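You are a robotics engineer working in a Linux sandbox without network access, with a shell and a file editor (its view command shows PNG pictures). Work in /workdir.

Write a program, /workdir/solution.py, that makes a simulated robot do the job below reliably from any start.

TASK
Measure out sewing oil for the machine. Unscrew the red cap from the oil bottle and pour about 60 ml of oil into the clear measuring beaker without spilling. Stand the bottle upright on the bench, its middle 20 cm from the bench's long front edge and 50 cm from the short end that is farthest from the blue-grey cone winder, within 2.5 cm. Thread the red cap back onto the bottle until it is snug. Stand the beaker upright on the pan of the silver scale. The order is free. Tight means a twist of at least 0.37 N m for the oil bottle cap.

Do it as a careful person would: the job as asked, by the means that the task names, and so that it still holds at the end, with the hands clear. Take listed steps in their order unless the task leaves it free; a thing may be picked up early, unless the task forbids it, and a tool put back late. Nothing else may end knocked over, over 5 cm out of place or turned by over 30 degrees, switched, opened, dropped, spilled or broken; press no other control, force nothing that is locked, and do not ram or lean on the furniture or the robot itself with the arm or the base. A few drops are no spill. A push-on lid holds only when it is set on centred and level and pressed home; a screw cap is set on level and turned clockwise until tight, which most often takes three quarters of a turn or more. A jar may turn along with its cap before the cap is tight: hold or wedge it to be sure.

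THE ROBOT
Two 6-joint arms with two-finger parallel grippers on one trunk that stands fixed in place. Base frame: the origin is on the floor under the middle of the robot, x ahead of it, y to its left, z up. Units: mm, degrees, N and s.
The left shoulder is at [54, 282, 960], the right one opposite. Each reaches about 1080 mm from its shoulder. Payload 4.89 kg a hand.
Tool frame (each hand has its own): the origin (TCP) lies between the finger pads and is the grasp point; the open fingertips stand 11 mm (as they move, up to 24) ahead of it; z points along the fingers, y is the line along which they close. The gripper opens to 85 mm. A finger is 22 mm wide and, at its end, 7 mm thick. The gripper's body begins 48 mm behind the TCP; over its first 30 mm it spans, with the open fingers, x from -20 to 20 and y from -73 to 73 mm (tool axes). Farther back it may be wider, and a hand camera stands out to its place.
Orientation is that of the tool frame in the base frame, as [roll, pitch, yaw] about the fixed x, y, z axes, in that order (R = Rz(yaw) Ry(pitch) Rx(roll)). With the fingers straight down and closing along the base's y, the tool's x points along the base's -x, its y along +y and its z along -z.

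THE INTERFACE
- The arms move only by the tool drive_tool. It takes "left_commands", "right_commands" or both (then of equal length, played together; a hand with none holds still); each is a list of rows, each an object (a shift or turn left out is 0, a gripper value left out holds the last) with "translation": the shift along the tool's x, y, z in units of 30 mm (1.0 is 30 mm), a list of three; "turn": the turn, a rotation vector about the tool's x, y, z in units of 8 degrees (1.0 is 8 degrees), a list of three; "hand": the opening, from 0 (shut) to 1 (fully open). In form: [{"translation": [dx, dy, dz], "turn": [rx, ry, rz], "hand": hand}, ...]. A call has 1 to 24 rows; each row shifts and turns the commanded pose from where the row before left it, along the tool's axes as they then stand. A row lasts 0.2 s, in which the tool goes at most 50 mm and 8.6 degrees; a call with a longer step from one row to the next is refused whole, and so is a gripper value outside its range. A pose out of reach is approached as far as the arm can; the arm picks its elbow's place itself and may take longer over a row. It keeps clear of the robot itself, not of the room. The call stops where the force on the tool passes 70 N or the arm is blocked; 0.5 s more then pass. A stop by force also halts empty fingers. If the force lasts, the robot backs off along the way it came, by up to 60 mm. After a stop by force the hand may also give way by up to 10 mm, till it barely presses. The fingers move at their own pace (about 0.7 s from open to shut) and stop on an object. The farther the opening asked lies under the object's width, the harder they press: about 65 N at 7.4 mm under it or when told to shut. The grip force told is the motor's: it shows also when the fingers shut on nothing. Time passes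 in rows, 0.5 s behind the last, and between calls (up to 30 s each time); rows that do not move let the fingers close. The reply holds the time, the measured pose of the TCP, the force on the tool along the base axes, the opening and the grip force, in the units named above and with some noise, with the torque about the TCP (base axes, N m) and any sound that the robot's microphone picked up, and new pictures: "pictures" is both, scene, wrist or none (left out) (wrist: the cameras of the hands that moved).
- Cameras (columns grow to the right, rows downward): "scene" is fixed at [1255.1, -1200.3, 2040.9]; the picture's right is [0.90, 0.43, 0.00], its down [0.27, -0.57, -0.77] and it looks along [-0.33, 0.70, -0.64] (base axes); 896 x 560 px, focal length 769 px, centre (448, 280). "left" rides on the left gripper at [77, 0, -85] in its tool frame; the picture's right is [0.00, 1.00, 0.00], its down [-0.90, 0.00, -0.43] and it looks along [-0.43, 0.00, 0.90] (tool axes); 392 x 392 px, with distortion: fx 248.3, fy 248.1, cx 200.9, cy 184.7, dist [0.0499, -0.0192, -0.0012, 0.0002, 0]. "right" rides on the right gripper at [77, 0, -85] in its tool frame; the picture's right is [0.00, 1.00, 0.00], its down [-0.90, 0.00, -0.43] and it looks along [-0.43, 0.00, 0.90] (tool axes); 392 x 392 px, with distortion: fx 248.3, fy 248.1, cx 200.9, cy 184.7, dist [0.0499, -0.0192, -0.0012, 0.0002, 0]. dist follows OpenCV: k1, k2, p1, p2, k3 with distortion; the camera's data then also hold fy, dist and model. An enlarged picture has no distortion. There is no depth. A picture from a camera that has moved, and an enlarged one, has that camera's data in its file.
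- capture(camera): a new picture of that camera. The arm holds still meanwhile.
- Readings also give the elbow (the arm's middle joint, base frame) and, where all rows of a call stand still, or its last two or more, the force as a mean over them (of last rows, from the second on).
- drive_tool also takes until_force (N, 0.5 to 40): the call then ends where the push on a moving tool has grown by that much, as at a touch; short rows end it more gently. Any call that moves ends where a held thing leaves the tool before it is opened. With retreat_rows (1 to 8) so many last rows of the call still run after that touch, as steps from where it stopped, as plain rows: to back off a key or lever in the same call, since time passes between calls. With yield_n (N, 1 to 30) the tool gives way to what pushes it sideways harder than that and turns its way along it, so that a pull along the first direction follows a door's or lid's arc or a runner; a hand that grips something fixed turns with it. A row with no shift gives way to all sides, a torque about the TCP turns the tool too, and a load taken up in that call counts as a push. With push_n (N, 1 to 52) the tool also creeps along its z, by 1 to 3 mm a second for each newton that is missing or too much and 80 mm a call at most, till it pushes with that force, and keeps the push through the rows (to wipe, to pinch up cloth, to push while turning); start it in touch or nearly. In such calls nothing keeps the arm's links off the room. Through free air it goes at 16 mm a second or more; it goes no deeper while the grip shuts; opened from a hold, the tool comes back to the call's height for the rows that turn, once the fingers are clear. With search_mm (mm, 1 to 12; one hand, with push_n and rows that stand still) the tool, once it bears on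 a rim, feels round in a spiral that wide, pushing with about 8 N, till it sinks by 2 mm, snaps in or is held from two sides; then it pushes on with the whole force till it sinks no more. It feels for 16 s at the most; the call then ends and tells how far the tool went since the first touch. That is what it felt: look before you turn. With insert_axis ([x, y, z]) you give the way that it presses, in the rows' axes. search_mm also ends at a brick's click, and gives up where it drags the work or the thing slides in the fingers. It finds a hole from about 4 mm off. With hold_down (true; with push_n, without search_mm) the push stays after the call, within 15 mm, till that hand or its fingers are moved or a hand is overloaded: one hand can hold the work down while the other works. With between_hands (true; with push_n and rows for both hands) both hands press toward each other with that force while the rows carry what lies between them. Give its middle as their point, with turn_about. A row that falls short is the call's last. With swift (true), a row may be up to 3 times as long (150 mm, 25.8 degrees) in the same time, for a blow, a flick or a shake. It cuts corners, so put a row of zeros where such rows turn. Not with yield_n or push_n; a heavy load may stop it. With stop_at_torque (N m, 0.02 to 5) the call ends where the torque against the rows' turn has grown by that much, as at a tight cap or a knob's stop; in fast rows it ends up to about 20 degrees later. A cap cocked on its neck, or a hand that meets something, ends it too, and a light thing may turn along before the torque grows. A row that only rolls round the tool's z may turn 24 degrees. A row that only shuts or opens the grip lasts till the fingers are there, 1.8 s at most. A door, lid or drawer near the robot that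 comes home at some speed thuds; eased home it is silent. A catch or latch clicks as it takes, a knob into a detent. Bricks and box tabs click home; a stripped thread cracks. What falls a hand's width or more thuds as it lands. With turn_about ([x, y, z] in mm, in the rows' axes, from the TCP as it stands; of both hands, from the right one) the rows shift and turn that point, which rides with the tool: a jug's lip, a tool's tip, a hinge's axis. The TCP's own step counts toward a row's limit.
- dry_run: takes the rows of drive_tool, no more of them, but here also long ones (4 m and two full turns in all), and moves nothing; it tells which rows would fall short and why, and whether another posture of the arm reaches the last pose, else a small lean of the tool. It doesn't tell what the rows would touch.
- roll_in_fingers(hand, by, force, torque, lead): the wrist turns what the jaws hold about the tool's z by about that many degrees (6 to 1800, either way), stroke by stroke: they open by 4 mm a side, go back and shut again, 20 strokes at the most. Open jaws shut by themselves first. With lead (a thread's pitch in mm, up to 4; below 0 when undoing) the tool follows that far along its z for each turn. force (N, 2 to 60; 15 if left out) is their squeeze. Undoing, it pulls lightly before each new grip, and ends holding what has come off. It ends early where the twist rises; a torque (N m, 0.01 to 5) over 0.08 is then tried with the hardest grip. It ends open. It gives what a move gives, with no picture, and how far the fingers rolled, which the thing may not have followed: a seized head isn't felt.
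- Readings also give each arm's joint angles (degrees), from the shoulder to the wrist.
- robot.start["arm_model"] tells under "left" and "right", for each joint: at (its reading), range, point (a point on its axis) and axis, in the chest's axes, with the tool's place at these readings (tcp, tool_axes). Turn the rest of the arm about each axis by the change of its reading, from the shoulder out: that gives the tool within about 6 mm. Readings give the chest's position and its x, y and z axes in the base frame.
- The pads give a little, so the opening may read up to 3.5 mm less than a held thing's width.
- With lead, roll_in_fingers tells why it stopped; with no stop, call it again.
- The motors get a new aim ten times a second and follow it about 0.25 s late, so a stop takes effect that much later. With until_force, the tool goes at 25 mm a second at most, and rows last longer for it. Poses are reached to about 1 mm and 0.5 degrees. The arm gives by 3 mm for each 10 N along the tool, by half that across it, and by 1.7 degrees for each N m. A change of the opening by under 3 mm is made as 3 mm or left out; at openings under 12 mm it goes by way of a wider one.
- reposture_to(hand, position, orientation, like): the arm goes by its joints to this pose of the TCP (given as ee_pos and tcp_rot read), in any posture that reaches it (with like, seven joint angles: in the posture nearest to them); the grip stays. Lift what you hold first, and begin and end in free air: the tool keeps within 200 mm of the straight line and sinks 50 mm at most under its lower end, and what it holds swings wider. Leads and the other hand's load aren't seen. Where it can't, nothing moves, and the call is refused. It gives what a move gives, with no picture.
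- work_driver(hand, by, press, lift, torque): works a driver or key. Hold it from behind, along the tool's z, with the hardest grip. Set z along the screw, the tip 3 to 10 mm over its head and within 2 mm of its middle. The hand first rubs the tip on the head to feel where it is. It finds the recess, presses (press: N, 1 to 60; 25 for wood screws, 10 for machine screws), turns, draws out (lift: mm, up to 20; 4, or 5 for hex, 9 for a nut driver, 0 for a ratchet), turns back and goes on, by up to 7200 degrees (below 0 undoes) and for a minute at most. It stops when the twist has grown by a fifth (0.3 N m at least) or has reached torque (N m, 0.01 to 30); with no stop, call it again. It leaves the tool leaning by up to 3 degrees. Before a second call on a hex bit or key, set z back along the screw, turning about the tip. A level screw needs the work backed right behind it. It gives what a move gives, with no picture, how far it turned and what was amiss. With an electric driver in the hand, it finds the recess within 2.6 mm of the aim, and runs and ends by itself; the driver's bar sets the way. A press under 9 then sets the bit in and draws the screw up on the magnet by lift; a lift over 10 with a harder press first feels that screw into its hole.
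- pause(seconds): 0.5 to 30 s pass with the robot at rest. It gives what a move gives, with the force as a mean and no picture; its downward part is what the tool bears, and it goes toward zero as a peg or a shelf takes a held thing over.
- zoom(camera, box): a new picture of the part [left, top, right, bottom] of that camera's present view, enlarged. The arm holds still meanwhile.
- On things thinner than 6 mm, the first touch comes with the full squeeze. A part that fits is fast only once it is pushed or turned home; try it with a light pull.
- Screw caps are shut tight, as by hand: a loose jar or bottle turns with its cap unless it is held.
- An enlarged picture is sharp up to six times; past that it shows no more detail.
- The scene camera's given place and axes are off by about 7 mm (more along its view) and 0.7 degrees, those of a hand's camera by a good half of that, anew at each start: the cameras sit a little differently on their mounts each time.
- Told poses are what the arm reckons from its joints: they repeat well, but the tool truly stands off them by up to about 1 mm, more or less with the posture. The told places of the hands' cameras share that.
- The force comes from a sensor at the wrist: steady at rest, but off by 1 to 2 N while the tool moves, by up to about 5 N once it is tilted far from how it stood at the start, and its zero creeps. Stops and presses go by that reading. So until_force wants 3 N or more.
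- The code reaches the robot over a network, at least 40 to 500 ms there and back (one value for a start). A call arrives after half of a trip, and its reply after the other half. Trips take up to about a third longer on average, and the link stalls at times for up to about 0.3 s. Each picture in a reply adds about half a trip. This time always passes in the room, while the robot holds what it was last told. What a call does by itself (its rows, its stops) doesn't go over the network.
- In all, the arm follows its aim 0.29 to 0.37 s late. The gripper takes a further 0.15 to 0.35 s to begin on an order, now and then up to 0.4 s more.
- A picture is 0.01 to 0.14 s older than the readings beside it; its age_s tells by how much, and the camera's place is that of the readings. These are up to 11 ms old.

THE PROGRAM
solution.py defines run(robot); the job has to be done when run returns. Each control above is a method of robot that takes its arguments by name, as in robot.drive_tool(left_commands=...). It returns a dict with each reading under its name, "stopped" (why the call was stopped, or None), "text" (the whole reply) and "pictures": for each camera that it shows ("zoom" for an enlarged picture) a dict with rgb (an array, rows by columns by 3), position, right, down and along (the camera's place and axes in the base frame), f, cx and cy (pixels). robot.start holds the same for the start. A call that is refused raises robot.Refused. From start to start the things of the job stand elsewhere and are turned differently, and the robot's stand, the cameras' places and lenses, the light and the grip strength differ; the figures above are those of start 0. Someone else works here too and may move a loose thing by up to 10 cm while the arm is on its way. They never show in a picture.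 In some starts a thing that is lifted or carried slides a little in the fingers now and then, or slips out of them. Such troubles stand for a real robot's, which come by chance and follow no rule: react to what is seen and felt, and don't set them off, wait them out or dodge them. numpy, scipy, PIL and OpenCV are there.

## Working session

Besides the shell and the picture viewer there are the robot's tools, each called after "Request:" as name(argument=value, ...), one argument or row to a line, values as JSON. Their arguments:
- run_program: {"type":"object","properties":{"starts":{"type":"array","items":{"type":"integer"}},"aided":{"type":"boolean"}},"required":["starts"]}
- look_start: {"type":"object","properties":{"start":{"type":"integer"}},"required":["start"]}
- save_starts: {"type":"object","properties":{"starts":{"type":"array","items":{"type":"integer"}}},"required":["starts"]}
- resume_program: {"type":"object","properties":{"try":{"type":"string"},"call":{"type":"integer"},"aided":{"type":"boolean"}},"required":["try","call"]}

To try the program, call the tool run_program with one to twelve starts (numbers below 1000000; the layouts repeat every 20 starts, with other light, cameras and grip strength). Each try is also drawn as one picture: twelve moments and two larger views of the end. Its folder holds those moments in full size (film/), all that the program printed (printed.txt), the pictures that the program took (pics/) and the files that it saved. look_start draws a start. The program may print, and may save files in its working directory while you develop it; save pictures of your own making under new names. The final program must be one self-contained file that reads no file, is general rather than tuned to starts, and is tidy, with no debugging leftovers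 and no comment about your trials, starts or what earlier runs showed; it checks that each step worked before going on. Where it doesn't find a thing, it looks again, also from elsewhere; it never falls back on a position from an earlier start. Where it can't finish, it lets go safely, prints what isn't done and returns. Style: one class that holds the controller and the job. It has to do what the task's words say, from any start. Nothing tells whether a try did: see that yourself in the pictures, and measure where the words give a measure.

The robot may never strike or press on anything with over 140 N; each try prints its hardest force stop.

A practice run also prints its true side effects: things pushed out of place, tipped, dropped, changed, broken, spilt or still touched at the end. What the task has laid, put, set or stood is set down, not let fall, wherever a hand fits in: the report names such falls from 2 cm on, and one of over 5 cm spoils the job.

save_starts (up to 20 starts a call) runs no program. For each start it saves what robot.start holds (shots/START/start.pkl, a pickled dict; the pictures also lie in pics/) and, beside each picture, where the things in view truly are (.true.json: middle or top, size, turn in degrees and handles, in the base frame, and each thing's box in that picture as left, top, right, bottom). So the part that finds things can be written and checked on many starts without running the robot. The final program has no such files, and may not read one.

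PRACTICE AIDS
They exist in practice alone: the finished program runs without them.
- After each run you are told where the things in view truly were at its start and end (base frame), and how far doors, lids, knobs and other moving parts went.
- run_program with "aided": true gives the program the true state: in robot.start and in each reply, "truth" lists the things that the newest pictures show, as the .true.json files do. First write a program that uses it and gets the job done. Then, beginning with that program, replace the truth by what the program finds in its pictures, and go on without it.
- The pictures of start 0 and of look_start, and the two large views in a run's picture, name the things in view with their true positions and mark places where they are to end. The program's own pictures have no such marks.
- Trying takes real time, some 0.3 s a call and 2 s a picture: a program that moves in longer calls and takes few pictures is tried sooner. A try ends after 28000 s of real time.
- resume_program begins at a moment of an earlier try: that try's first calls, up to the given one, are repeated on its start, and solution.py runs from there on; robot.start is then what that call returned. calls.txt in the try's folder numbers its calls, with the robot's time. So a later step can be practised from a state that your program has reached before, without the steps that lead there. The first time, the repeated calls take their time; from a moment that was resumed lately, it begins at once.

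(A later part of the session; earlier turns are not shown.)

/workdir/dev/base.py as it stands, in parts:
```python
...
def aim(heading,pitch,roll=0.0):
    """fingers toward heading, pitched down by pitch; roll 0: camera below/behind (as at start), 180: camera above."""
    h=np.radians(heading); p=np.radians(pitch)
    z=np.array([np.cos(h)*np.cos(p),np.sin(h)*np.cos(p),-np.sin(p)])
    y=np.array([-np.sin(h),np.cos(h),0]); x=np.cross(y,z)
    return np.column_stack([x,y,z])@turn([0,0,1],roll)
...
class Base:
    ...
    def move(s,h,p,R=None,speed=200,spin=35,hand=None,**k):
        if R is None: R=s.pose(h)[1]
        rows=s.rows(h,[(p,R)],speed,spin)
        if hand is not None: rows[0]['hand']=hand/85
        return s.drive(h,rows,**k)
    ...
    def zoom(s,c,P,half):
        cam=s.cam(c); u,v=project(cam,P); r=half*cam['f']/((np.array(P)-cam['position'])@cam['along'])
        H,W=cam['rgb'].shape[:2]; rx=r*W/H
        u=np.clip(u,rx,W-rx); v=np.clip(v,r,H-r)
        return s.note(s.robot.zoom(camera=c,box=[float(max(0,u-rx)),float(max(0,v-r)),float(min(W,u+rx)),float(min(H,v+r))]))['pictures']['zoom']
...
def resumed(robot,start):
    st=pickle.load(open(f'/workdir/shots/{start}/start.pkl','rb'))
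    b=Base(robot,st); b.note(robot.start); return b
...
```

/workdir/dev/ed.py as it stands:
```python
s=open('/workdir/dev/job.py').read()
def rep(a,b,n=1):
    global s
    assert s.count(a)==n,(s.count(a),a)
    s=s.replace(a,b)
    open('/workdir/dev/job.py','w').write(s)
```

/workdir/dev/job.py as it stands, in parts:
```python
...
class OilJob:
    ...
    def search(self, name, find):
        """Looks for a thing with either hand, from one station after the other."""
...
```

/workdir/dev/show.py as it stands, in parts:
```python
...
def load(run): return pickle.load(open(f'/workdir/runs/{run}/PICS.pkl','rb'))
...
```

View /workdir/runs/019_start29/film.png

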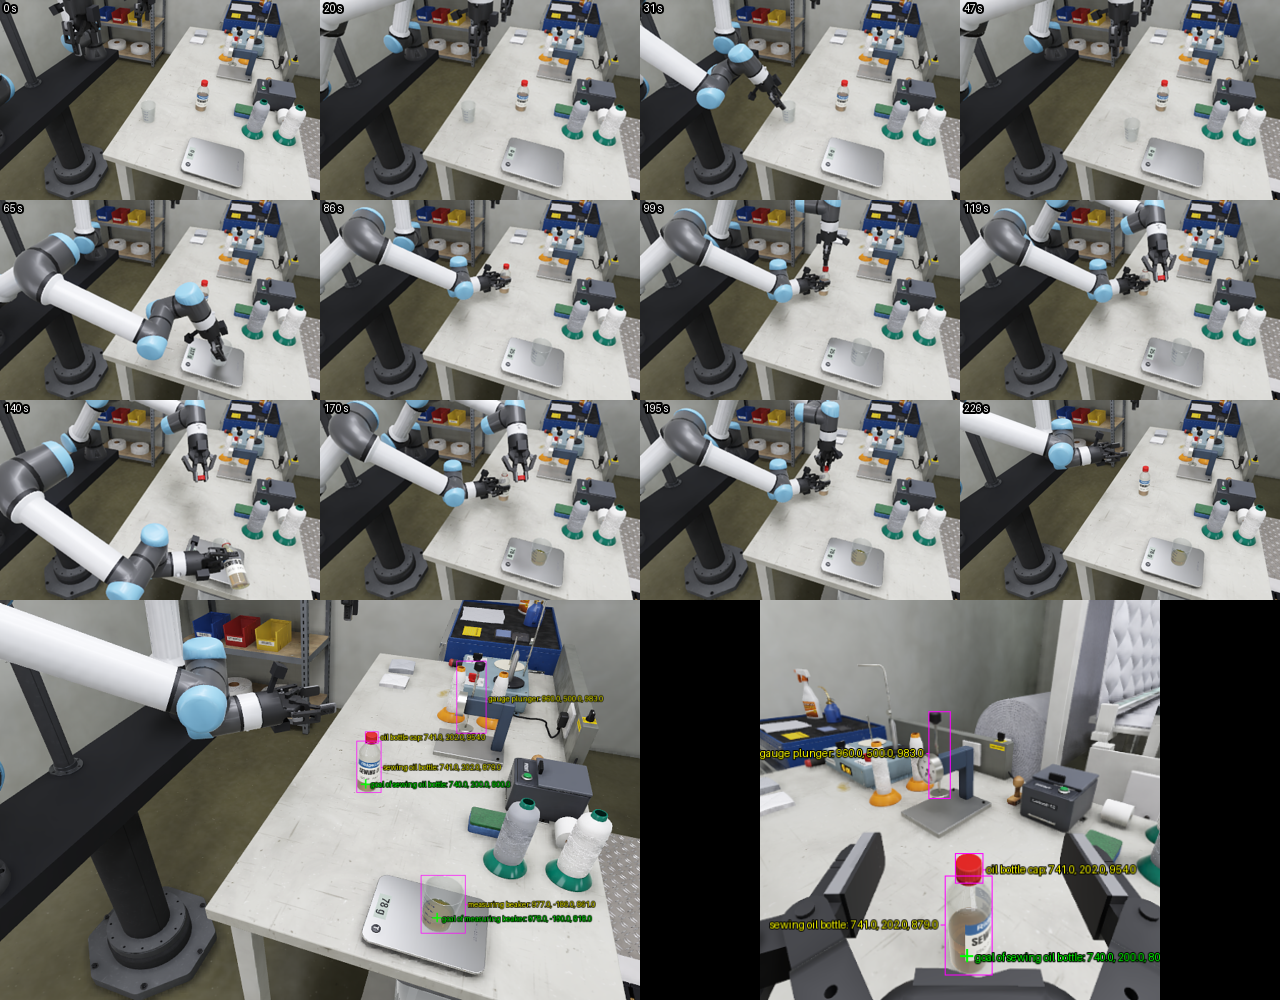

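```bash
cd /workdir; sed -n 20,104p dev/base.py; cat > solution.py <<'EOF'
import sys; sys.path.insert(0,'/workdir/dev')
from base import *
import cv2
def run(robot):
    b=resumed(robot,9)
    B=np.array([977,-186,818.])
    R=aim(5,0,180)
    b.move('right',B+[0,0,260]-260*R[:,2],R)
    b.move('right',B+[0,0,60]-170*R[:,2],R)
    p=b.zoom('right',B+[0,0,40],55)
    cv2.imwrite('marks.png',p['rgb'][...,::-1])
    import pickle; pickle.dump(p,open('marks.pkl','wb'))
EOF
```

```text
    return np.stack([pic['cx']+pic['f']*u,pic['cy']+pic.get('fy',pic['f'])*v],-1)
class Base:
    def __init__(s,robot,start=None):
        s.robot=robot; st=start or robot.start
        s.now=dict(robot.start if robot else st); s.model=st.get('arm_model'); s.chest=np.array(st['chest position'])
        s.pics=dict(st['pictures']); s.truth={}
        s.note(st)
    def note(s,r):
        for t in r.get('truth',[]): s.truth[t['name']]=t
        if 'left_ee_pos' in r: s.now=r
        return r
    def pose(s,h):
        return np.array(s.now[h+'_ee_pos'],float),Rot.from_euler('xyz',s.now[h+'_tcp_rot'],degrees=True).as_matrix()
    def fk(s,h,q):
        m=s.model[h]; R=np.eye(3); t=np.zeros(3); pts=[]; axes=[]
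        for a,p,q0,qi in zip(m['axis'],m['point'],m['at'],q):
            a=np.array(a,float); p=np.array(p,float)
            pts.append(R@p+t+s.chest); axes.append(R@a)
            if a.any():
                Ri=turn(a,qi-q0); t=R@(p-Ri@p)+t; R=R@Ri
        return R@m['tcp']+t+s.chest,R@np.array(m['tool_axes']).T,np.array(pts),np.array(axes)
    def ik(s,h,p,R,q):
        q=np.array(q,float)
        for i in range(60):
            pp,RR,pts,ax=s.fk(h,q)
            e=np.r_[p-pp,200*Rot.from_matrix(R@RR.T).as_rotvec()]
            if np.linalg.norm(e)<0.3: break
            J=np.vstack([np.cross(ax,pp-pts).T,200*ax.T])
            dq=J.T@np.linalg.solve(J@J.T+25*np.eye(6),e)
            q+=np.degrees(dq*min(1,0.4/np.abs(dq).max()))
        else: return None
        return q
    def rows(s,h,way,speed=200,spin=35,about=None):
        p,R=s.pose(h); out=[]
        for p1,R1 in way:
            p1=np.array(p1,float)
            w=Rot.from_matrix(R.T@R1).as_rotvec()
            n=max(1,int(np.ceil(max(np.linalg.norm(p1-p)/(speed*.2),np.degrees(np.linalg.norm(w))/(spin*.2)))))
            for i in range(n):
                Ri=R@Rot.from_rotvec(w*i/n).as_matrix()
                out.append(dict(translation=list(Ri.T@(p1-p)/n/30),turn=list(np.degrees(w)/n/8)))
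            p,R=p1,R1
        return out
    def drive(s,h,rows,**k):
        for i in range(0,len(rows),24):
            r=s.note(s.robot.drive_tool(**{h+'_commands':rows[i:i+24]},**k))
            if r['stopped']:
                if 'asked' not in r['stopped']: print('STOPPED',r['stopped'][:120])
                break
        return r
    def move(s,h,p,R=None,speed=200,spin=35,hand=None,**k):
        if R is None: R=s.pose(h)[1]
        rows=s.rows(h,[(p,R)],speed,spin)
        if hand is not None: rows[0]['hand']=hand/85
        return s.drive(h,rows,**k)
    def grip(s,h,mm):
        return s.drive(h,[dict(hand=mm/85)])
    def show(s,tag,h):
        n=s.now
        print(tag,'t',n['time_s'],h,n[h+'_ee_pos'],n[h+'_tcp_rot'],'F',n[h+'_force'],n[h+'_torque'],'gap',n[h+'_finger_gap'],n[h+'_gripper_force'],'q',n[h+'_joint angles'])
        extra=[l for l in n['text'].split('\n') if not l.startswith(('left_','right_','chest','time_s','left joints','right joints'))]
        if extra: print('   ',extra)
    def cam(s,c):
        if c=='scene': return s.pics[c]
        p,R=s.pose(c); o=dict(s.pics[c])
        o.update(position=p+R@[77,0,-85],right=R@[0,1,0],down=R@[-.903,0,-.43],along=R@[-.43,0,.903])
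        return o
    def zoom(s,c,P,half):
        cam=s.cam(c); u,v=project(cam,P); r=half*cam['f']/((np.array(P)-cam['position'])@cam['along'])
        H,W=cam['rgb'].shape[:2]; rx=r*W/H
        u=np.clip(u,rx,W-rx); v=np.clip(v,r,H-r)
        return s.note(s.robot.zoom(camera=c,box=[float(max(0,u-rx)),float(max(0,v-r)),float(min(W,u+rx)),float(min(H,v+r))]))['pictures']['zoom']
    def capture(s,c):
        return s.note(s.robot.capture(camera=c))['pictures'][c]
    def repose(s,h,p,R,like=None):
        k={} if like is None else dict(like=[float(x) for x in like])
        return s.note(s.robot.reposture_to(hand=h,position=[float(x) for x in p],orientation=[float(x) for x in Rot.from_matrix(R).as_euler('xyz',degrees=True)],**k))
    def view(s,eye,target,spin=0):
        """tool pose that puts the hand camera at eye looking at target"""
        d=np.array(target,float)-eye
        R=aim(np.degrees(np.arctan2(d[1],d[0])),np.degrees(np.arctan2(-d[2],np.hypot(d[0],d[1]))),spin)@turn([0,1,0],25.5)
        return np.array(eye)-R@[77,0,-85],R
def resumed(robot,start):
    st=pickle.load(open(f'/workdir/shots/{start}/start.pkl','rb'))
    b=Base(robot,st); b.note(robot.start); return b
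```

Request:
resume_program(
  try="019_start29",
  call=195,
)

```text
start 29: the program ran to its end; ended at 231 s after 3 calls; force stops 0; side effects: none; picture: runs/020_start29/film.png
truly, at the start (base frame, mm): sewing oil bottle middle [853.0, 109.0, 879.0], turned 26.0 degrees; measuring beaker middle [639.0, -49.0, 843.0], turned -5.0 degrees; work bench top top [770.0, 450.0, 800.0], turned -90.0 degrees; bench scale pan top [978.0, -190.0, 818.0], turned -90.0 degrees; oil bottle cap middle [853.0, 109.0, 953.0], turned 26.0 degrees
truly, at the end (base frame, mm): sewing oil bottle middle [741.0, 202.0, 879.0], turned 28.0 degrees; measuring beaker middle [977.0, -186.0, 861.0], turned -41.0 degrees; work bench top top [770.0, 450.0, 800.0], turned -90.0 degrees; bench scale pan top [978.0, -190.0, 818.0], turned -90.0 degrees; bench scale tare button middle [874.0, -245.0, 819.0], slid to -0.0 (shut 0.0, open 2.0); bench scale middle [960.0, -190.0, 809.0], turned -90.0 degrees; oil bottle cap middle [741.0, 202.0, 954.0], turned 89.0 degrees; thread cone middle [1100.0, 30.0, 884.0], turned 30.0 degrees; gauge plunger middle [960.0, 500.0, 983.0], slid to 49.8 (shut 0.0, open 50.0); sponge middle [1060.0, 140.0, 816.0]
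truly, parts that move: bench scale tare button slides from 0 (shut) to 2 (open) mm: -0 at the start, -0 to -0 on the way, -0 at the end; gauge plunger slides from 0 (shut) to 50 (open) mm: 49.8 at the start, 49.8 to 49.8 on the way, 49.8 at the end; print button slides from 0 (shut) to 5 (open) mm: -0 at the start, -0 to -0 on the way, -0 at the end; printer lid turns from 0 (shut) to 105 (open) degrees: -0 at the start, -0 to -0 on the way, -0 at the end
```

View /workdir/runs/020_start29/marks.png

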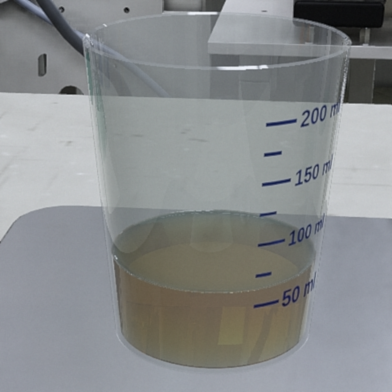

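```bash
cd /workdir; python -c "
import cv2,numpy as np
im=cv2.imread('runs/020_start29/marks.png')
c=cv2.resize(im[225:335,200:330],None,fx=7,fy=7,interpolation=cv2.INTER_CUBIC)
cv2.imwrite('dev/v.png',c)
for u in (258,264,269): print(u,[(v,tuple(im[v,u][::-1].tolist())) for v in range(270,310,1)][::1])
" | cut -c1-1000; grep read_display runs/019_start29/log.txt | tail -3
```

```text
258 [(270, (118, 113, 96)), (271, (118, 114, 97)), (272, (119, 115, 103)), (273, (113, 111, 109)), (274, (64, 66, 84)), (275, (24, 28, 63)), (276, (40, 42, 73)), (277, (87, 88, 98)), (278, (115, 114, 108)), (279, (116, 113, 100)), (280, (115, 111, 96)), (281, (114, 111, 96)), (282, (114, 112, 97)), (283, (114, 112, 98)), (284, (114, 113, 98)), (285, (112, 111, 98)), (286, (110, 110, 97)), (287, (110, 110, 99)), (288, (115, 113, 102)), (289, (123, 118, 106)), (290, (110, 103, 89)), (291, (108, 98, 83)), (292, (110, 98, 84)), (293, (111, 99, 85)), (294, (111, 99, 85)), (295, (110, 99, 84)), (296, (110, 98, 84)), (297, (110, 98, 83)), (298, (111, 99, 85)), (299, (111, 99, 84)), (300, (110, 99, 84)), (301, (110, 98, 84)), (302, (111, 100, 89)), (303, (103, 95, 95)), (304, (62, 60, 79)), (305, (27, 28, 63)), (306, (41, 40, 70)), (307, (84, 77, 87)), (308, (116, 104, 96)), (309, (116, 102, 85))]
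264 [(270, (117, 114, 98)), (271, (119, 116, 105)), (272, (106, 106, 107)), (273, (61, 63, 86)), (274, (26, 32, 69)), (275, (36, 40, 74)), (276, (80, 81, 95)), (277, (115, 112, 108)), (278, (117, 115, 102)), (279, (115, 113, 98)), (280, (113, 112, 98)), (281, (112, 110, 97)), (282, (112, 111, 97)), (283, (112, 112, 98)), (284, (111, 111, 99)), (285, (109, 110, 99)), (286, (113, 114, 103)), (287, (118, 117, 105)), (288, (111, 104, 92)), (289, (108, 99, 85)), (290, (109, 99, 84)), (291, (110, 99, 84)), (292, (110, 99, 84)), (293, (109, 98, 82)), (294, (110, 98, 83)), (295, (110, 98, 83)), (296, (111, 99, 84)), (297, (110, 99, 83)), (298, (110, 99, 84)), (299, (110, 99, 84)), (300, (111, 98, 84)), (301, (113, 101, 91)), (302, (102, 95, 97)), (303, (57, 55, 76)), (304, (22, 23, 57)), (305, (44, 42, 69)), (306, (93, 85, 91)), (307, (120, 108, 96)), (308, (120, 105, 87)), (309, (119, 103, 83))]
269 [(270, (116, 114, 102)), (271, (109, 108, 108)), (272, (63, 64, 85)), (273, (26, 30, 63)), (274, (39, 43, 72)), (275, (82, 84, 95)), (276, (115, 114, 109)), (277, (116, 114, 101)), (278, (113, 111, 96)), (279, (114, 113, 97)), (280, (114, 112, 98)), (281, (114, 112, 99)), (282, (112, 112, 98)), (283, (112, 112, 100)), (284, (113, 114, 103)), (285, (116, 115, 106)), (286, (117, 114, 104)), (287, (117, 111, 99)), (288, (107, 99, 86)), (289, (110, 99, 85)), (290, (110, 99, 85)), (291, (109, 99, 85)), (292, (109, 98, 83)), (293, (110, 98, 84)), (294, (110, 99, 84)), (295, (109, 98, 83)), (296, (111, 101, 85)), (297, (112, 102, 86)), (298, (109, 98, 84)), (299, (110, 99, 86)), (300, (112, 102, 94)), (301, (95, 89, 95)), (302, (49, 48, 75)), (303, (22, 23, 61)), (304, (49, 48, 74)), (305, (95, 89, 94)), (306, (114, 103, 92)), (307, (120, 108, 89)), (308, (122, 108, 87)), (309, (119, 105,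 86))]
[151 156.4]     read_display p60 78 tilt 88.2 (0.0s)
[154 159.4]     read_display p61 78 tilt 70.3 (0.0s)
[194 223.2]     read_display p69 78 tilt 0.7 (0.0s)
```

View /workdir/dev/v.png

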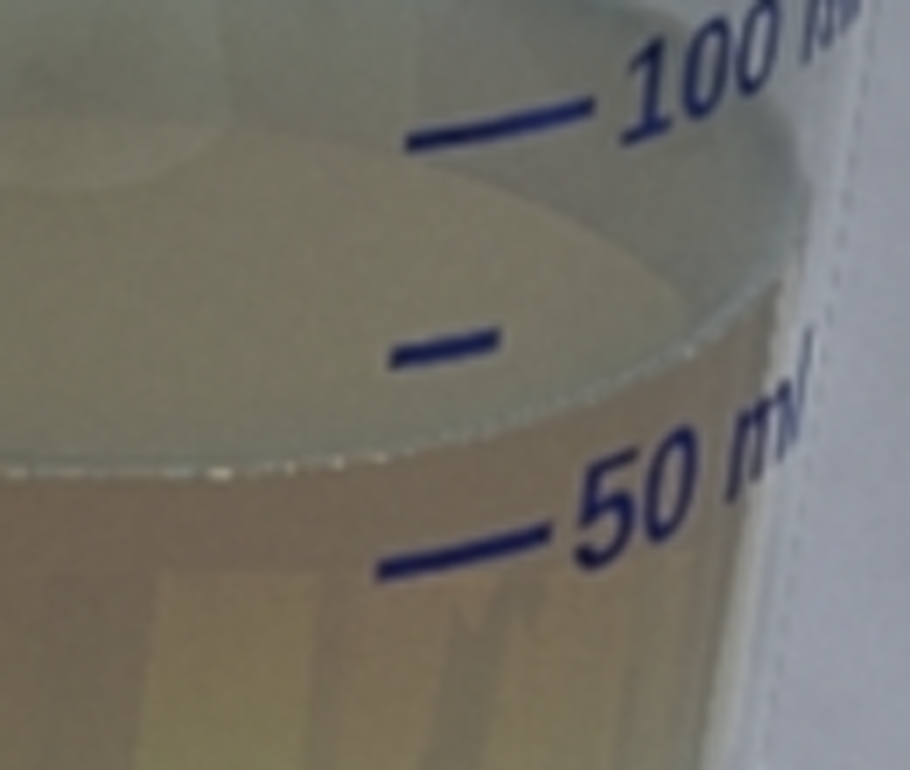

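```bash
cd /workdir/dev; python - <<'EOF'
from ed import rep
rep("OIL_GRAMS = 60 * 0.89","OIL_GRAMS = 60 * 0.88")
rep("if missing < 0.9 * flow - 1:","if missing < 0.3 + 0.4 * flow:")
EOF
cat > slides.py <<'EOF'
import sys,glob,re,pickle,numpy as np
np.set_printoptions(precision=0,suppress=True,linewidth=200)
for run in sys.argv[1:]:
  for d in sorted(glob.glob(f'/workdir/runs/{run}_start*'),key=lambda x:int(x.split('start')[1])):
    L=open(d+'/log.txt').read().split('\n'); P=pickle.load(open(d+'/PICS.pkl','rb'))
    o=[];last=None;step=''
    for l in L:
        if 'STEP' in l:
            step=l.split('STEP ')[1]
            if step in('take_bottle',): last=None
        if ' hold ' in l:
            h=np.array(l.split('hold [')[1].strip(' ]').split(),float)
            if last is not None and np.linalg.norm(h-last)>1.5: o.append(f'{step}:{h-last}')
            last=h
    c=[]
    for l in L:
        m=re.search(r'fit_red p(\d+) cap \[([^\]]*)\]',l)
        if m:
            c.append(np.array(m.group(2).split(),float)+[0,0,171]-P[int(m.group(1))]['tool'][0])
    print(d.split('/')[-1],'cap',c[0] if c else None,*o)
EOF
python slides.py 015 016 019
```

```text
015_start0 cap [0. 0. 1.]
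015_start1 cap None
015_start2 cap [ 1. -0.  1.]
015_start3 cap [ 0. -0.  1.]
015_start4 cap [ 0. -0.  7.] pour:[-2.  0. -2.] stand_bottle:[-4.  0. -8.]
015_start9 cap [1. 0. 0.] pour:[-0.  0.  2.]
016_start1 cap [-0. -0. -1.] pour:[-0. -1.  2.]
016_start5 cap [-0.  0.  0.] stand_bottle:[ 0. -1. -3.] stand_bottle:[-4. -0. -2.]
016_start6 cap [ 1. -1.  1.] pour:[-0. -1.  2.] stand_bottle:[ 0.  2. -0.]
016_start7 cap [ 1. -0.  0.] pour:[-0.  1.  2.]
016_start11 cap [-0.  0.  0.] pour:[-0.  1.  3.]
016_start12 cap [0. 0. 5.] stand_bottle:[-6.  1. -8.]
016_start13 cap [ 1. -0.  0.]
016_start14 cap [-0.  0.  1.] pour:[-0. -1.  2.]
016_start15 cap [0. 0. 8.] pour:[-4. -0. -2.] stand_bottle:[-7.  1. -8.]
016_start19 cap [-0.  0. -1.] pour:[-1.  1.  3.]
019_start20 cap [ 0. -0.  5.] pour:[-6. -0. -3.]
019_start21 cap [ 0. -0.  0.] pour:[-0. -0.  2.]
019_start22 cap [ 1. -0.  9.] stand_bottle:[-6. -0. -4.]
019_start23 cap [ 1. -0.  1.]
019_start24 cap [ 1. -0.  1.] pour:[-5.  0. -3.] stand_bottle:[-5. -0. -4.]
019_start25 cap [ 0. -0.  0.]
019_start26 cap [0. 0. 0.] pour:[-0.  0.  2.]
019_start27 cap [ 0.  0. -0.] pour:[-0.  1.  2.]
019_start28 cap [ 0. -0.  0.] pour:[-0. -0.  2.] stand_bottle:[-0.  0. -2.]
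019_start29 cap [ 0. -0.  9.] stand_bottle:[-2.  1. -0.]
019_start30 cap [0. 0. 0.]
019_start31 cap [ 0. -1.  0.] pour:[-0.  0.  2.]
```

```bash
cd /workdir; for s in 20 22 29 23; do grep -A22 "STEP recap" runs/019_start$s/log.txt | cut -c1-150 | grep -v "collar" | head -16; echo; done
```

```text
[149 231.6] STEP recap
[152 239.6]    roll 150 {} False 149.7 [ 741.7  205.2 1018.9] -0.01
[153 239.6]     fit_red p60 cap [741.7 204.7 853.3] 0.60 err[le cap] [-0.3 -1.3 -0.1] (0.0s)
[155 241.6]     fit_red p61 cap [737.9 204.7 853.7] 0.60 err[le cap] [-1.1 -0.3  0.3] (0.0s)
[158 248.0]    guarded left True [738.4 204.8 969.7] [1.4, -0.2, 0.9]
[159 249.7]    grip left 42 41.6 0.0
[161 252.3]    roll 160 {} False 159.8 [737.8 204.2 972.6] 0.0
[162 254.8]    grip left 0 29.5 73.9
[163 259.8]    roll -130 {'step': 14, 'push_n': 6, 'stop_at_torque': 0.15} True -93.4 [737.8 203.8 969.9] -0.37
[170 269.4]    grip left 50 50.0 0.1
[172 273.6]    roll 0 {} False 0.1 [ 737.8  204.  1069.7] -0.02
[173 273.6]    cap_height 5.399999999999977 torque [-0.02, 0.04, -0.02]
[173 273.6] STEP release_bottle
[174 276.0]    grip right 85 85.3 0.1
[177 281.6] STEP inspect
[179 284.6]     read_display p64 83 tilt 0.0 (0.0s)

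[159 202.3] STEP recap
[162 209.4]    roll 150 {} False 149.6 [ 643.8  254.9 1019.3] 0.03
[163 209.4]     fit_red p65 cap [644.7 254.7 856.9] 0.62 err[le cap] [ 0.7  0.7 -0.5] (0.0s)
[165 210.9]     fit_red p66 cap [641.4 257.  856.3] 0.62 err[le cap] [ 0.4  0.  -1.1] (0.0s)
[168 216.9]    guarded left True [641.  256.9 965.8] [0.0, 0.6, 0.4]
[169 218.4]    grip left 42 42.3 0.1
[171 220.6]    roll 160 {} False 160.2 [641.5 256.  972.6] 0.01
[172 222.3]    grip left 0 29.7 71.7
[173 227.1]    roll -130 {'step': 14, 'push_n': 6, 'stop_at_torque': 0.15} True -93.9 [641.9 256.3 969.9] -0.37
[180 235.3]    grip left 50 50.1 0.0
[182 239.1]    roll 0 {} False 0.0 [ 641.3  256.6 1070.6] -0.01
[183 239.1]    cap_height 5.200000000000017 torque [0.0, -0.03, -0.01]
[183 239.1] STEP release_bottle
[184 241.1]    grip right 85 85.1 0.1
[187 245.9] STEP inspect
[189 248.8]     read_display p69 78 tilt 0.1 (0.0s)

[163 177.5] STEP recap
[166 183.9]    roll 150 {} False 149.9 [ 741.   201.4 1018.5] 0.01
[167 183.9]     fit_red p65 cap [741.1 201.3 856.6] 0.57 err[le cap] [ 0.1 -0.7 -0.8] (0.0s)
[169 184.9]     fit_red p66 cap [740.1 200.8 856.9] 0.57 err[le cap] [ 0.1 -0.2 -0.5] (0.0s)
[172 189.2]    guarded left True [739.8 201.1 974.9] [0.0, 0.0, 1.0]
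[173 195.0] STOPPED drive_tool stopped in row 3 (left hand): it sank and bears again, or is held from two sides; the commanded pose is now the measure
[174 196.3]    grip left 42 42.3 0.0
[176 198.1]    roll 160 {} False 160.1 [740.7 198.5 972.7] -0.01
[177 199.6]    grip left 0 29.6 64.5
[178 204.6]    roll -130 {'step': 14, 'push_n': 6, 'stop_at_torque': 0.15} True -91.6 [741.  199.1 969.9] -0.29
[185 211.4]    grip left 50 49.9 0.0
[187 214.8]    roll 0 {} False 0.5 [ 740.9  198.6 1070.1] 0.0
[188 214.8]    cap_height 5.300000000000011 torque [0.06, -0.02, 0.0]
[188 214.8] STEP release_bottle
[189 216.5]    grip right 85 85.3 0.1
[192 220.7] STEP inspect

[145 156.3] STEP recap
[148 163.1]    roll 150 {} False 149.7 [ 691.9  202.9 1018.8] 0.0
[149 163.1]     fit_red p60 cap [692.5 202.6 848.4] 0.63 err[le cap] [ 0.5 -0.4 -0. ] (0.0s)
[151 164.2]     fit_red p61 cap [692.3 200.6 848.4] 0.63 err[le cap] [ 0.3 -0.4  0. ] (0.0s)
[154 169.3]    guarded left True [692.1 200.6 974.4] [0.5, -0.6, 0.8]
[155 170.6]    grip left 42 42.4 0.1
[157 172.6]    roll 160 {} False 160.1 [692.8 199.8 973.3] 0.0
[158 174.2]    grip left 0 29.2 62.8
[159 179.2]    roll -130 {'step': 14, 'push_n': 6, 'stop_at_torque': 0.15} True -92.4 [692.8 200.6 970.3] -0.38
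[166 186.4]    grip left 50 50.1 0.1
[168 190.0]    roll 0 {} False 0.0 [ 692.8  200.5 1070.7] -0.01
[169 190.0]    cap_height 5.200000000000017 torque [0.02, 0.02, -0.01]
[169 190.0] STEP release_bottle
[170 191.5]    grip right 85 84.8 0.1
[173 195.8] STEP inspect
[175 198.4]     read_display p64 78 tilt 0.5 (0.0s)
```

```bash
cd /workdir; echo "{8:('place_beaker','right',(64,74),4),10:('stand_bottle','right',(46,60),3),16:('pour','right',(46,60),5),17:('unscrew','left',(25,34),2),18:('pour','left',(25,34),4),3:('stand_bottle','right',(46,60),3),5:('unscrew','left',(25,34),2)}" > dev/inject.txt
cat > solution.py <<'EOF'
import sys; sys.path.insert(0,'/workdir/dev')
import harness
def run(robot):
    harness.run(robot)
EOF
```

```text
(no output)
```

Request:
run_program(
  starts=[8,3,16,17,5,18],
  aided=true,
)

```text
start 8: the program ran to its end; ended at 247 s after 212 calls; force stops 0; side effects: none; picture: runs/021_start8/film.png
truly, at the start (base frame, mm): sewing oil bottle middle [816.0, 56.0, 879.0], turned 90.0 degrees; measuring beaker middle [663.0, 65.0, 843.0], turned 22.0 degrees; work bench top top [770.0, 450.0, 800.0], turned -90.0 degrees; bench scale pan top [978.0, -190.0, 818.0], turned -90.0 degrees; oil bottle cap middle [816.0, 56.0, 953.0], turned 90.0 degrees
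truly, at the end (base frame, mm): sewing oil bottle middle [739.0, 199.0, 879.0], turned 101.0 degrees; measuring beaker middle [975.0, -192.0, 861.0], turned -11.0 degrees; work bench top top [770.0, 450.0, 800.0], turned -90.0 degrees; bench scale pan top [978.0, -190.0, 818.0], turned -90.0 degrees; oil bottle cap middle [739.0, 199.0, 954.0], turned 156.0 degrees; gauge plunger middle [960.0, 500.0, 983.0], slid to 49.8 (shut 0.0, open 50.0)
truly, parts that move: bench scale tare button slides from 0 (shut) to 2 (open) mm: -0 at the start, -0 to -0 on the way, -0 at the end; gauge plunger slides from 0 (shut) to 50 (open) mm: 49.8 at the start, 49.8 to 49.8 on the way, 49.8 at the end; print button slides from 0 (shut) to 5 (open) mm: -0 at the start, -0 to -0 on the way, -0 at the end; thickness gauge needle turns from -5 (shut) to 305 (open) degrees: 298.8 at the start, 298.8 to 298.8 on the way, 298.8 at the end
place_beaker: the right arm was stopped: injected slip
take_bottle: the bottle isn't where it was
Poured 55 g of oil. All is done.

start 3: the program ran to its end; ended at 221 s after 209 calls; force stops 0; side effects: none; picture: runs/021_start3/film.png
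truly, at the start (base frame, mm): sewing oil bottle middle [803.0, 59.0, 879.0], turned 8.0 degrees; measuring beaker middle [706.0, -13.0, 843.0], turned 132.0 degrees; work bench top top [720.0, 450.0, 800.0], turned -90.0 degrees; bench scale pan top [928.0, -190.0, 818.0], turned -90.0 degrees; oil bottle cap middle [803.0, 59.0, 953.0], turned 8.0 degrees
truly, at the end (base frame, mm): sewing oil bottle middle [690.0, 202.0, 879.0], turned 21.0 degrees; measuring beaker middle [929.0, -186.0, 861.0], turned 115.0 degrees; work bench top top [720.0, 450.0, 800.0], turned -90.0 degrees; bench scale pan top [928.0, -190.0, 818.0], turned -90.0 degrees; oil bottle cap middle [690.0, 202.0, 954.0], turned 74.0 degrees; gauge plunger middle [910.0, 500.0, 983.0], slid to 49.8 (shut 0.0, open 50.0)
truly, parts that move: bench scale tare button slides from 0 (shut) to 2 (open) mm: -0 at the start, -0 to -0 on the way, -0 at the end; gauge plunger slides from 0 (shut) to 50 (open) mm: 49.8 at the start, 49.8 to 49.8 on the way, 49.8 at the end; thickness gauge needle turns from -5 (shut) to 305 (open) degrees: 298.8 at the start, 298.8 to 298.8 on the way, 298.8 at the end; printer lid turns from 0 (shut) to 105 (open) degrees: -0 at the start, -0 to -0 on the way, -0 at the end; print button slides from 0 (shut) to 5 (open) mm: -0 at the start, -0 to -0 on the way, -0 at the end
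stand_bottle: the right arm was stopped: injected slip
Poured 54 g of oil. All is done.

start 16: the program ran to its end; ended at 290 s after 214 calls; force stops 0; side effects: none; picture: runs/021_start16/film.png
truly, at the start (base frame, mm): sewing oil bottle middle [786.0, 76.0, 879.0], turned -179.0 degrees; measuring beaker middle [536.0, -108.0, 843.0], turned -137.0 degrees; work bench top top [670.0, 450.0, 800.0], turned -90.0 degrees; bench scale pan top [878.0, -190.0, 818.0], turned -90.0 degrees; oil bottle cap middle [786.0, 76.0, 953.0], turned -179.0 degrees; thickness gauge needle middle [826.0, 497.0, 935.0], turned to 298.8 degrees (shut -5.0, open 305.0); gauge plunger middle [860.0, 500.0, 983.0], slid to 49.8 (shut 0.0, open 50.0)
truly, at the end (base frame, mm): sewing oil bottle middle [640.0, 199.0, 879.0], turned -169.0 degrees; measuring beaker middle [878.0, -188.0, 861.0], turned -151.0 degrees; work bench top top [670.0, 450.0, 800.0], turned -90.0 degrees; bench scale pan top [878.0, -190.0, 818.0], turned -90.0 degrees; oil bottle cap middle [640.0, 199.0, 954.0], turned -115.0 degrees; gauge plunger middle [860.0, 500.0, 983.0], slid to 49.8 (shut 0.0, open 50.0)
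truly, parts that move: thickness gauge needle turns from -5 (shut) to 305 (open) degrees: 298.8 at the start, 298.8 to 298.8 on the way, 298.8 at the end; gauge plunger slides from 0 (shut) to 50 (open) mm: 49.8 at the start, 49.8 to 49.8 on the way, 49.8 at the end; bench scale tare button slides from 0 (shut) to 2 (open) mm: -0 at the start, -0 to -0 on the way, -0 at the end; print button slides from 0 (shut) to 5 (open) mm: -0 at the start, -0 to -0 on the way, -0 at the end; printer lid turns from 0 (shut) to 105 (open) degrees: -0 at the start, -0 to -0 on the way, -0 at the end
place_beaker: the beaker isn't where it was
pour: the right arm was stopped: injected slip
Poured 53 g of oil. All is done.

start 17: the program ran to its end; ended at 293 s after 232 calls; force stops 0; side effects: none; picture: runs/021_start17/film.png
truly, at the start (base frame, mm): sewing oil bottle middle [705.0, 102.0, 879.0], turned 74.0 degrees; measuring beaker middle [564.0, -199.0, 843.0], turned 171.0 degrees; work bench top top [720.0, 450.0, 800.0], turned -90.0 degrees; bench scale pan top [928.0, -190.0, 818.0], turned -90.0 degrees; oil bottle cap middle [705.0, 102.0, 953.0], turned 74.0 degrees
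truly, at the end (base frame, mm): sewing oil bottle middle [690.0, 201.0, 879.0], turned 85.0 degrees; measuring beaker middle [925.0, -191.0, 861.0], turned 163.0 degrees; work bench top top [720.0, 450.0, 800.0], turned -90.0 degrees; bench scale pan top [928.0, -190.0, 818.0], turned -90.0 degrees; oil bottle cap middle [790.0, 201.0, 808.0], turned -169.0 degrees; gauge plunger middle [910.0, 500.0, 983.0], slid to 49.8 (shut 0.0, open 50.0)
truly, parts that move: bench scale tare button slides from 0 (shut) to 2 (open) mm: -0 at the start, -0 to -0 on the way, -0 at the end; gauge plunger slides from 0 (shut) to 50 (open) mm: 49.8 at the start, 49.8 to 49.8 on the way, 49.8 at the end; print button slides from 0 (shut) to 5 (open) mm: -0 at the start, -0 to -0 on the way, -0 at the end; thickness gauge needle turns from -5 (shut) to 305 (open) degrees: 298.8 at the start, 298.8 to 298.8 on the way, 298.8 at the end
unscrew: the left arm was stopped: injected slip
find_cap: the cap isn't on the bottle
find_cap: the cap isn't on the bottle
find_cap: the cap isn't on the bottle
find_cap: the cap isn't on the bottle
Poured 53 g of oil. Not done: screw the cap on snug.

start 5: the program ran to its end; ended at 169 s after 109 calls; force stops 0; side effects: none; picture: runs/021_start5/film.png
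truly, at the start (base frame, mm): sewing oil bottle middle [892.0, 126.0, 879.0], turned 179.0 degrees; measuring beaker middle [926.0, -23.0, 843.0], turned -137.0 degrees; work bench top top [770.0, 450.0, 800.0], turned -90.0 degrees; bench scale pan top [978.0, -190.0, 818.0], turned -90.0 degrees; bench scale tare button middle [874.0, -245.0, 819.0], slid to -0.0 (shut 0.0, open 2.0); thickness gauge needle middle [926.0, 497.0, 935.0], turned to 298.8 degrees (shut -5.0, open 305.0); gauge plunger middle [960.0, 500.0, 983.0], slid to 49.8 (shut 0.0, open 50.0); oil bottle cap middle [892.0, 126.0, 953.0], turned 179.0 degrees
truly, at the end (base frame, mm): sewing oil bottle middle [741.0, 199.0, 879.0], turned -172.0 degrees; measuring beaker middle [979.0, -189.0, 861.0], turned -147.0 degrees; work bench top top [770.0, 450.0, 800.0], turned -90.0 degrees; bench scale pan top [978.0, -190.0, 818.0], turned -90.0 degrees; oil bottle cap middle [741.0, 199.0, 957.0], turned 158.0 degrees; gauge plunger middle [960.0, 500.0, 983.0], slid to 49.8 (shut 0.0, open 50.0)
truly, parts that move: bench scale tare button slides from 0 (shut) to 2 (open) mm: -0 at the start, -0 to -0 on the way, -0 at the end; thickness gauge needle turns from -5 (shut) to 305 (open) degrees: 298.8 at the start, 298.8 to 298.8 on the way, 298.8 at the end; gauge plunger slides from 0 (shut) to 50 (open) mm: 49.8 at the start, 49.8 to 49.8 on the way, 49.8 at the end; print button slides from 0 (shut) to 5 (open) mm: -0 at the start, -0 to -0 on the way, -0 at the end; printer lid turns from 0 (shut) to 105 (open) degrees: -0 at the start, -0 to -0 on the way, -0 at the end
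unscrew: the left arm was stopped: injected slip
take_bottle: the bottle isn't where it was
take_bottle: the bottle isn't where it was
take_bottle: the bottle isn't where it was
take_bottle: the bottle isn't where it was
Poured 0 g of oil. Not done: pour 60 ml of oil; screw the cap on snug.

start 18: the program ran to its end; ended at 266 s after 233 calls; force stops 0; side effects: none; picture: runs/021_start18/film.png
truly, at the start (base frame, mm): sewing oil bottle middle [714.0, 154.0, 879.0], turned -32.0 degrees; measuring beaker middle [663.0, -25.0, 843.0], turned -73.0 degrees; work bench top top [670.0, 500.0, 800.0], turned -90.0 degrees; bench scale pan top [878.0, -140.0, 818.0], turned -90.0 degrees; oil bottle cap middle [714.0, 154.0, 953.0], turned -32.0 degrees; bench scale tare button middle [774.0, -195.0, 819.0], slid to -0.0 (shut 0.0, open 2.0); gauge plunger middle [860.0, 550.0, 983.0], slid to 49.8 (shut 0.0, open 50.0); bench scale middle [860.0, -140.0, 809.0], turned -90.0 degrees
truly, at the end (base frame, mm): sewing oil bottle middle [642.0, 249.0, 879.0], turned -26.0 degrees; measuring beaker middle [879.0, -142.0, 861.0], turned -87.0 degrees; work bench top top [670.0, 500.0, 800.0], turned -90.0 degrees; bench scale pan top [878.0, -140.0, 818.0], turned -90.0 degrees; gauge plunger middle [860.0, 550.0, 983.0], slid to 49.8 (shut 0.0, open 50.0); oil bottle cap middle [845.0, -37.0, 808.0], turned -29.0 degrees
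truly, parts that move: bench scale tare button slides from 0 (shut) to 2 (open) mm: -0 at the start, -0 to -0 on the way, -0 at the end; gauge plunger slides from 0 (shut) to 50 (open) mm: 49.8 at the start, 49.8 to 49.8 on the way, 49.8 at the end; print button slides from 0 (shut) to 5 (open) mm: -0 at the start, -0 to -0 on the way, -0 at the end; printer lid turns from 0 (shut) to 105 (open) degrees: -0 at the start, -0 to -0 on the way, -0 at the end; thickness gauge needle turns from -5 (shut) to 305 (open) degrees: 298.8 at the start, 298.8 to 298.8 on the way, 298.8 at the end
pour: the left arm was stopped: injected slip
find_cap: the cap isn't on the bottle
find_cap: the cap isn't on the bottle
find_cap: the cap isn't on the bottle
find_cap: the cap isn't on the bottle
Poured 52 g of oil. Not done: screw the cap on snug.
```

```bash
cd /workdir; grep -A45 "INJECT" runs/021_start5/log.txt | cut -c1-150;  grep -A3 "STEP take_bottle" runs/021_start8/log.txt | cut -c1-150 | head; grep -B4 "PRINT take" runs/021_start8/log.txt | cut -c1-150
```

```text
[ 74 111.4] INJECT unscrew left
[ 74 116.4] PRINT unscrew: the left arm was stopped: injected slip
[ 74 116.4] STEP clear_hands
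[ 75 118.2]    grip left 50 49.9 0.1
[ 77 120.9]    guarded right True [739.  196.6 886.8] [0.8, 2.3, 2.7]
[ 78 122.7]    grip right 85 84.8 0.2
[ 80 124.8]     fit_red p28 cap+collar [737.3 197.2 801.8] 0.30 err[bottle] [-3.7 -1.8  1.8] (0.1s)
[ 80 124.8]     fit_red p28 collar [747.  205.4 800.1] 0.41 err[bottle] [6.  6.4 0.1] (0.0s)
[ 81 127.9] STEP take_bottle
[ 82 130.7]    roll 0 {} False -0.4 [ 741.   198.5 1070.4] -0.03
[ 86 136.6]     fit_red p29 cap+collar [759.1 215.2 802. ] 0.30 err[bottle] [18.1 16.2  2. ] (0.1s)
[ 86 136.6]     fit_red p29 collar [739.6 198.9 800.2] 0.26 err[bottle] [-1.4 -0.1  0.2] (0.0s)
[ 87 138.4] PRINT take_bottle: the bottle isn't where it was
[ 87 138.4] STEP clear_hands
[ 88 140.4] STEP take_bottle
[ 91 143.9]     fit_red p30 cap+collar [768.6 222.2 798.6] 0.34 err[bottle] [27.6 23.2 -1.4] (0.1s)
[ 91 143.9]     fit_red p30 collar [755.  211.8 804. ] 0.37 err[bottle] [14.  12.8  4. ] (0.0s)
[ 93 146.3]     fit_red p31 cap+collar [741.1 200.3 801.2] 0.34 err[bottle] [0.1 1.3 1.2] (0.1s)
[ 93 146.3]     fit_red p31 collar [741.8 200.9 801. ] 0.51 err[bottle] [0.8 1.9 1. ] (0.0s)
[ 94 148.8] PRINT take_bottle: the bottle isn't where it was
[ 94 148.8] STEP clear_hands
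[ 95 151.2] STEP take_bottle
[ 98 154.7]     fit_red p32 cap+collar [763.1 219.  800.8] 0.32 err[bottle] [22.1 20.   0.8] (0.1s)
[ 98 154.7]     fit_red p32 collar [732.  192.7 803.4] 0.26 err[bottle] [-9.  -6.3  3.4] (0.0s)
[ 99 156.5] PRINT take_bottle: the bottle isn't where it was
[ 99 156.5] STEP clear_hands
[100 158.5] STEP take_bottle
[103 162.0]     fit_red p33 cap+collar [764.3 219.6 800. ] 0.33 err[bottle] [23.3 20.6 -0. ] (0.1s)
[103 162.0]     fit_red p33 collar [753.2 210.6 804.5] 0.38 err[bottle] [12.2 11.6  4.5] (0.0s)
[105 164.3]     fit_red p34 cap+collar [738.9 198.7 801.6] 0.33 err[bottle] [-2.1 -0.3  1.6] (0.1s)
[105 164.3]     fit_red p34 collar [742.  201.4 800.9] 0.47 err[bottle] [1.  2.4 0.9] (0.0s)
[106 166.8] PRINT take_bottle: the bottle isn't where it was
[106 166.8] STEP clear_hands
[107 169.2] STEP clear_hands
[107 169.2] PRINT Poured 0 g of oil. Not done: pour 60 ml of oil; screw the cap on snug.
[107 169.2] END goal [741.6 199.2 800. ] failures {'unscrew': 1, 'take_bottle': 4}
[ 62  72.0] STEP take_bottle
[ 66  79.2]     fit_red p24 cap+collar [830.4  63.  804.3] 0.27 err[bottle] [14.4  7.   4.3] (0.1s)
[ 66  79.2]     fit_red p24 collar [813.7  53.5 804.5] 0.24 err[bottle] [-2.3 -2.5  4.5] (0.0s)
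[ 66  79.2]     fit_red p24 cap+collar [841.4  69.  801.4] 0.28 err[bottle] [25.4 13.   1.4] (0.2s)
--
[ 72  89.1] STEP take_bottle
[ 76  98.5]     fit_red p27 cap+collar [814.3  53.6 804.3] 0.40 err[bottle] [-1.7 -2.4  4.3] (0.1s)
[ 76  98.5]     fit_red p27 collar [813.1  53.2 804.4] 0.25 err[bottle] [-2.9 -2.8  4.4] (0.0s)
[ 78 100.0]     fit_red p28 cap+collar [814.9  54.  803.3] 0.52 err[bottle] [-1.1 -2.   3.3] (0.1s)
[ 66  79.2]     fit_red p24 cap+collar [830.4  63.  804.3] 0.27 err[bottle] [14.4  7.   4.3] (0.1s)
[ 66  79.2]     fit_red p24 collar [813.7  53.5 804.5] 0.24 err[bottle] [-2.3 -2.5  4.5] (0.0s)
[ 66  79.2]     fit_red p24 cap+collar [841.4  69.  801.4] 0.28 err[bottle] [25.4 13.   1.4] (0.2s)
[ 66  79.2]     fit_red p24 collar [933.9 138.1 800.8] 0.31 err[bottle] [117.9  82.1   0.8] (0.1s)
[ 67  80.7] PRINT take_bottle: the bottle isn't where it was
```

```bash
cd /workdir; ls runs/021_start17/film | head -20; python - <<'EOF'
import cv2,numpy as np
a=cv2.imread('runs/021_start17/film.png')[600:,:640]; b=cv2.imread('runs/021_start18/film.png')[600:,:640]
cv2.imwrite('dev/v.png',np.hstack([a,b]))
EOF
```

```text
00_0s.png
01_17s.png
02_40s.png
03_58s.png
04_76s.png
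05_94s.png
06_122s.png
07_143s.png
08_170s.png
09_201s.png
10_251s.png
11_293s.png
```

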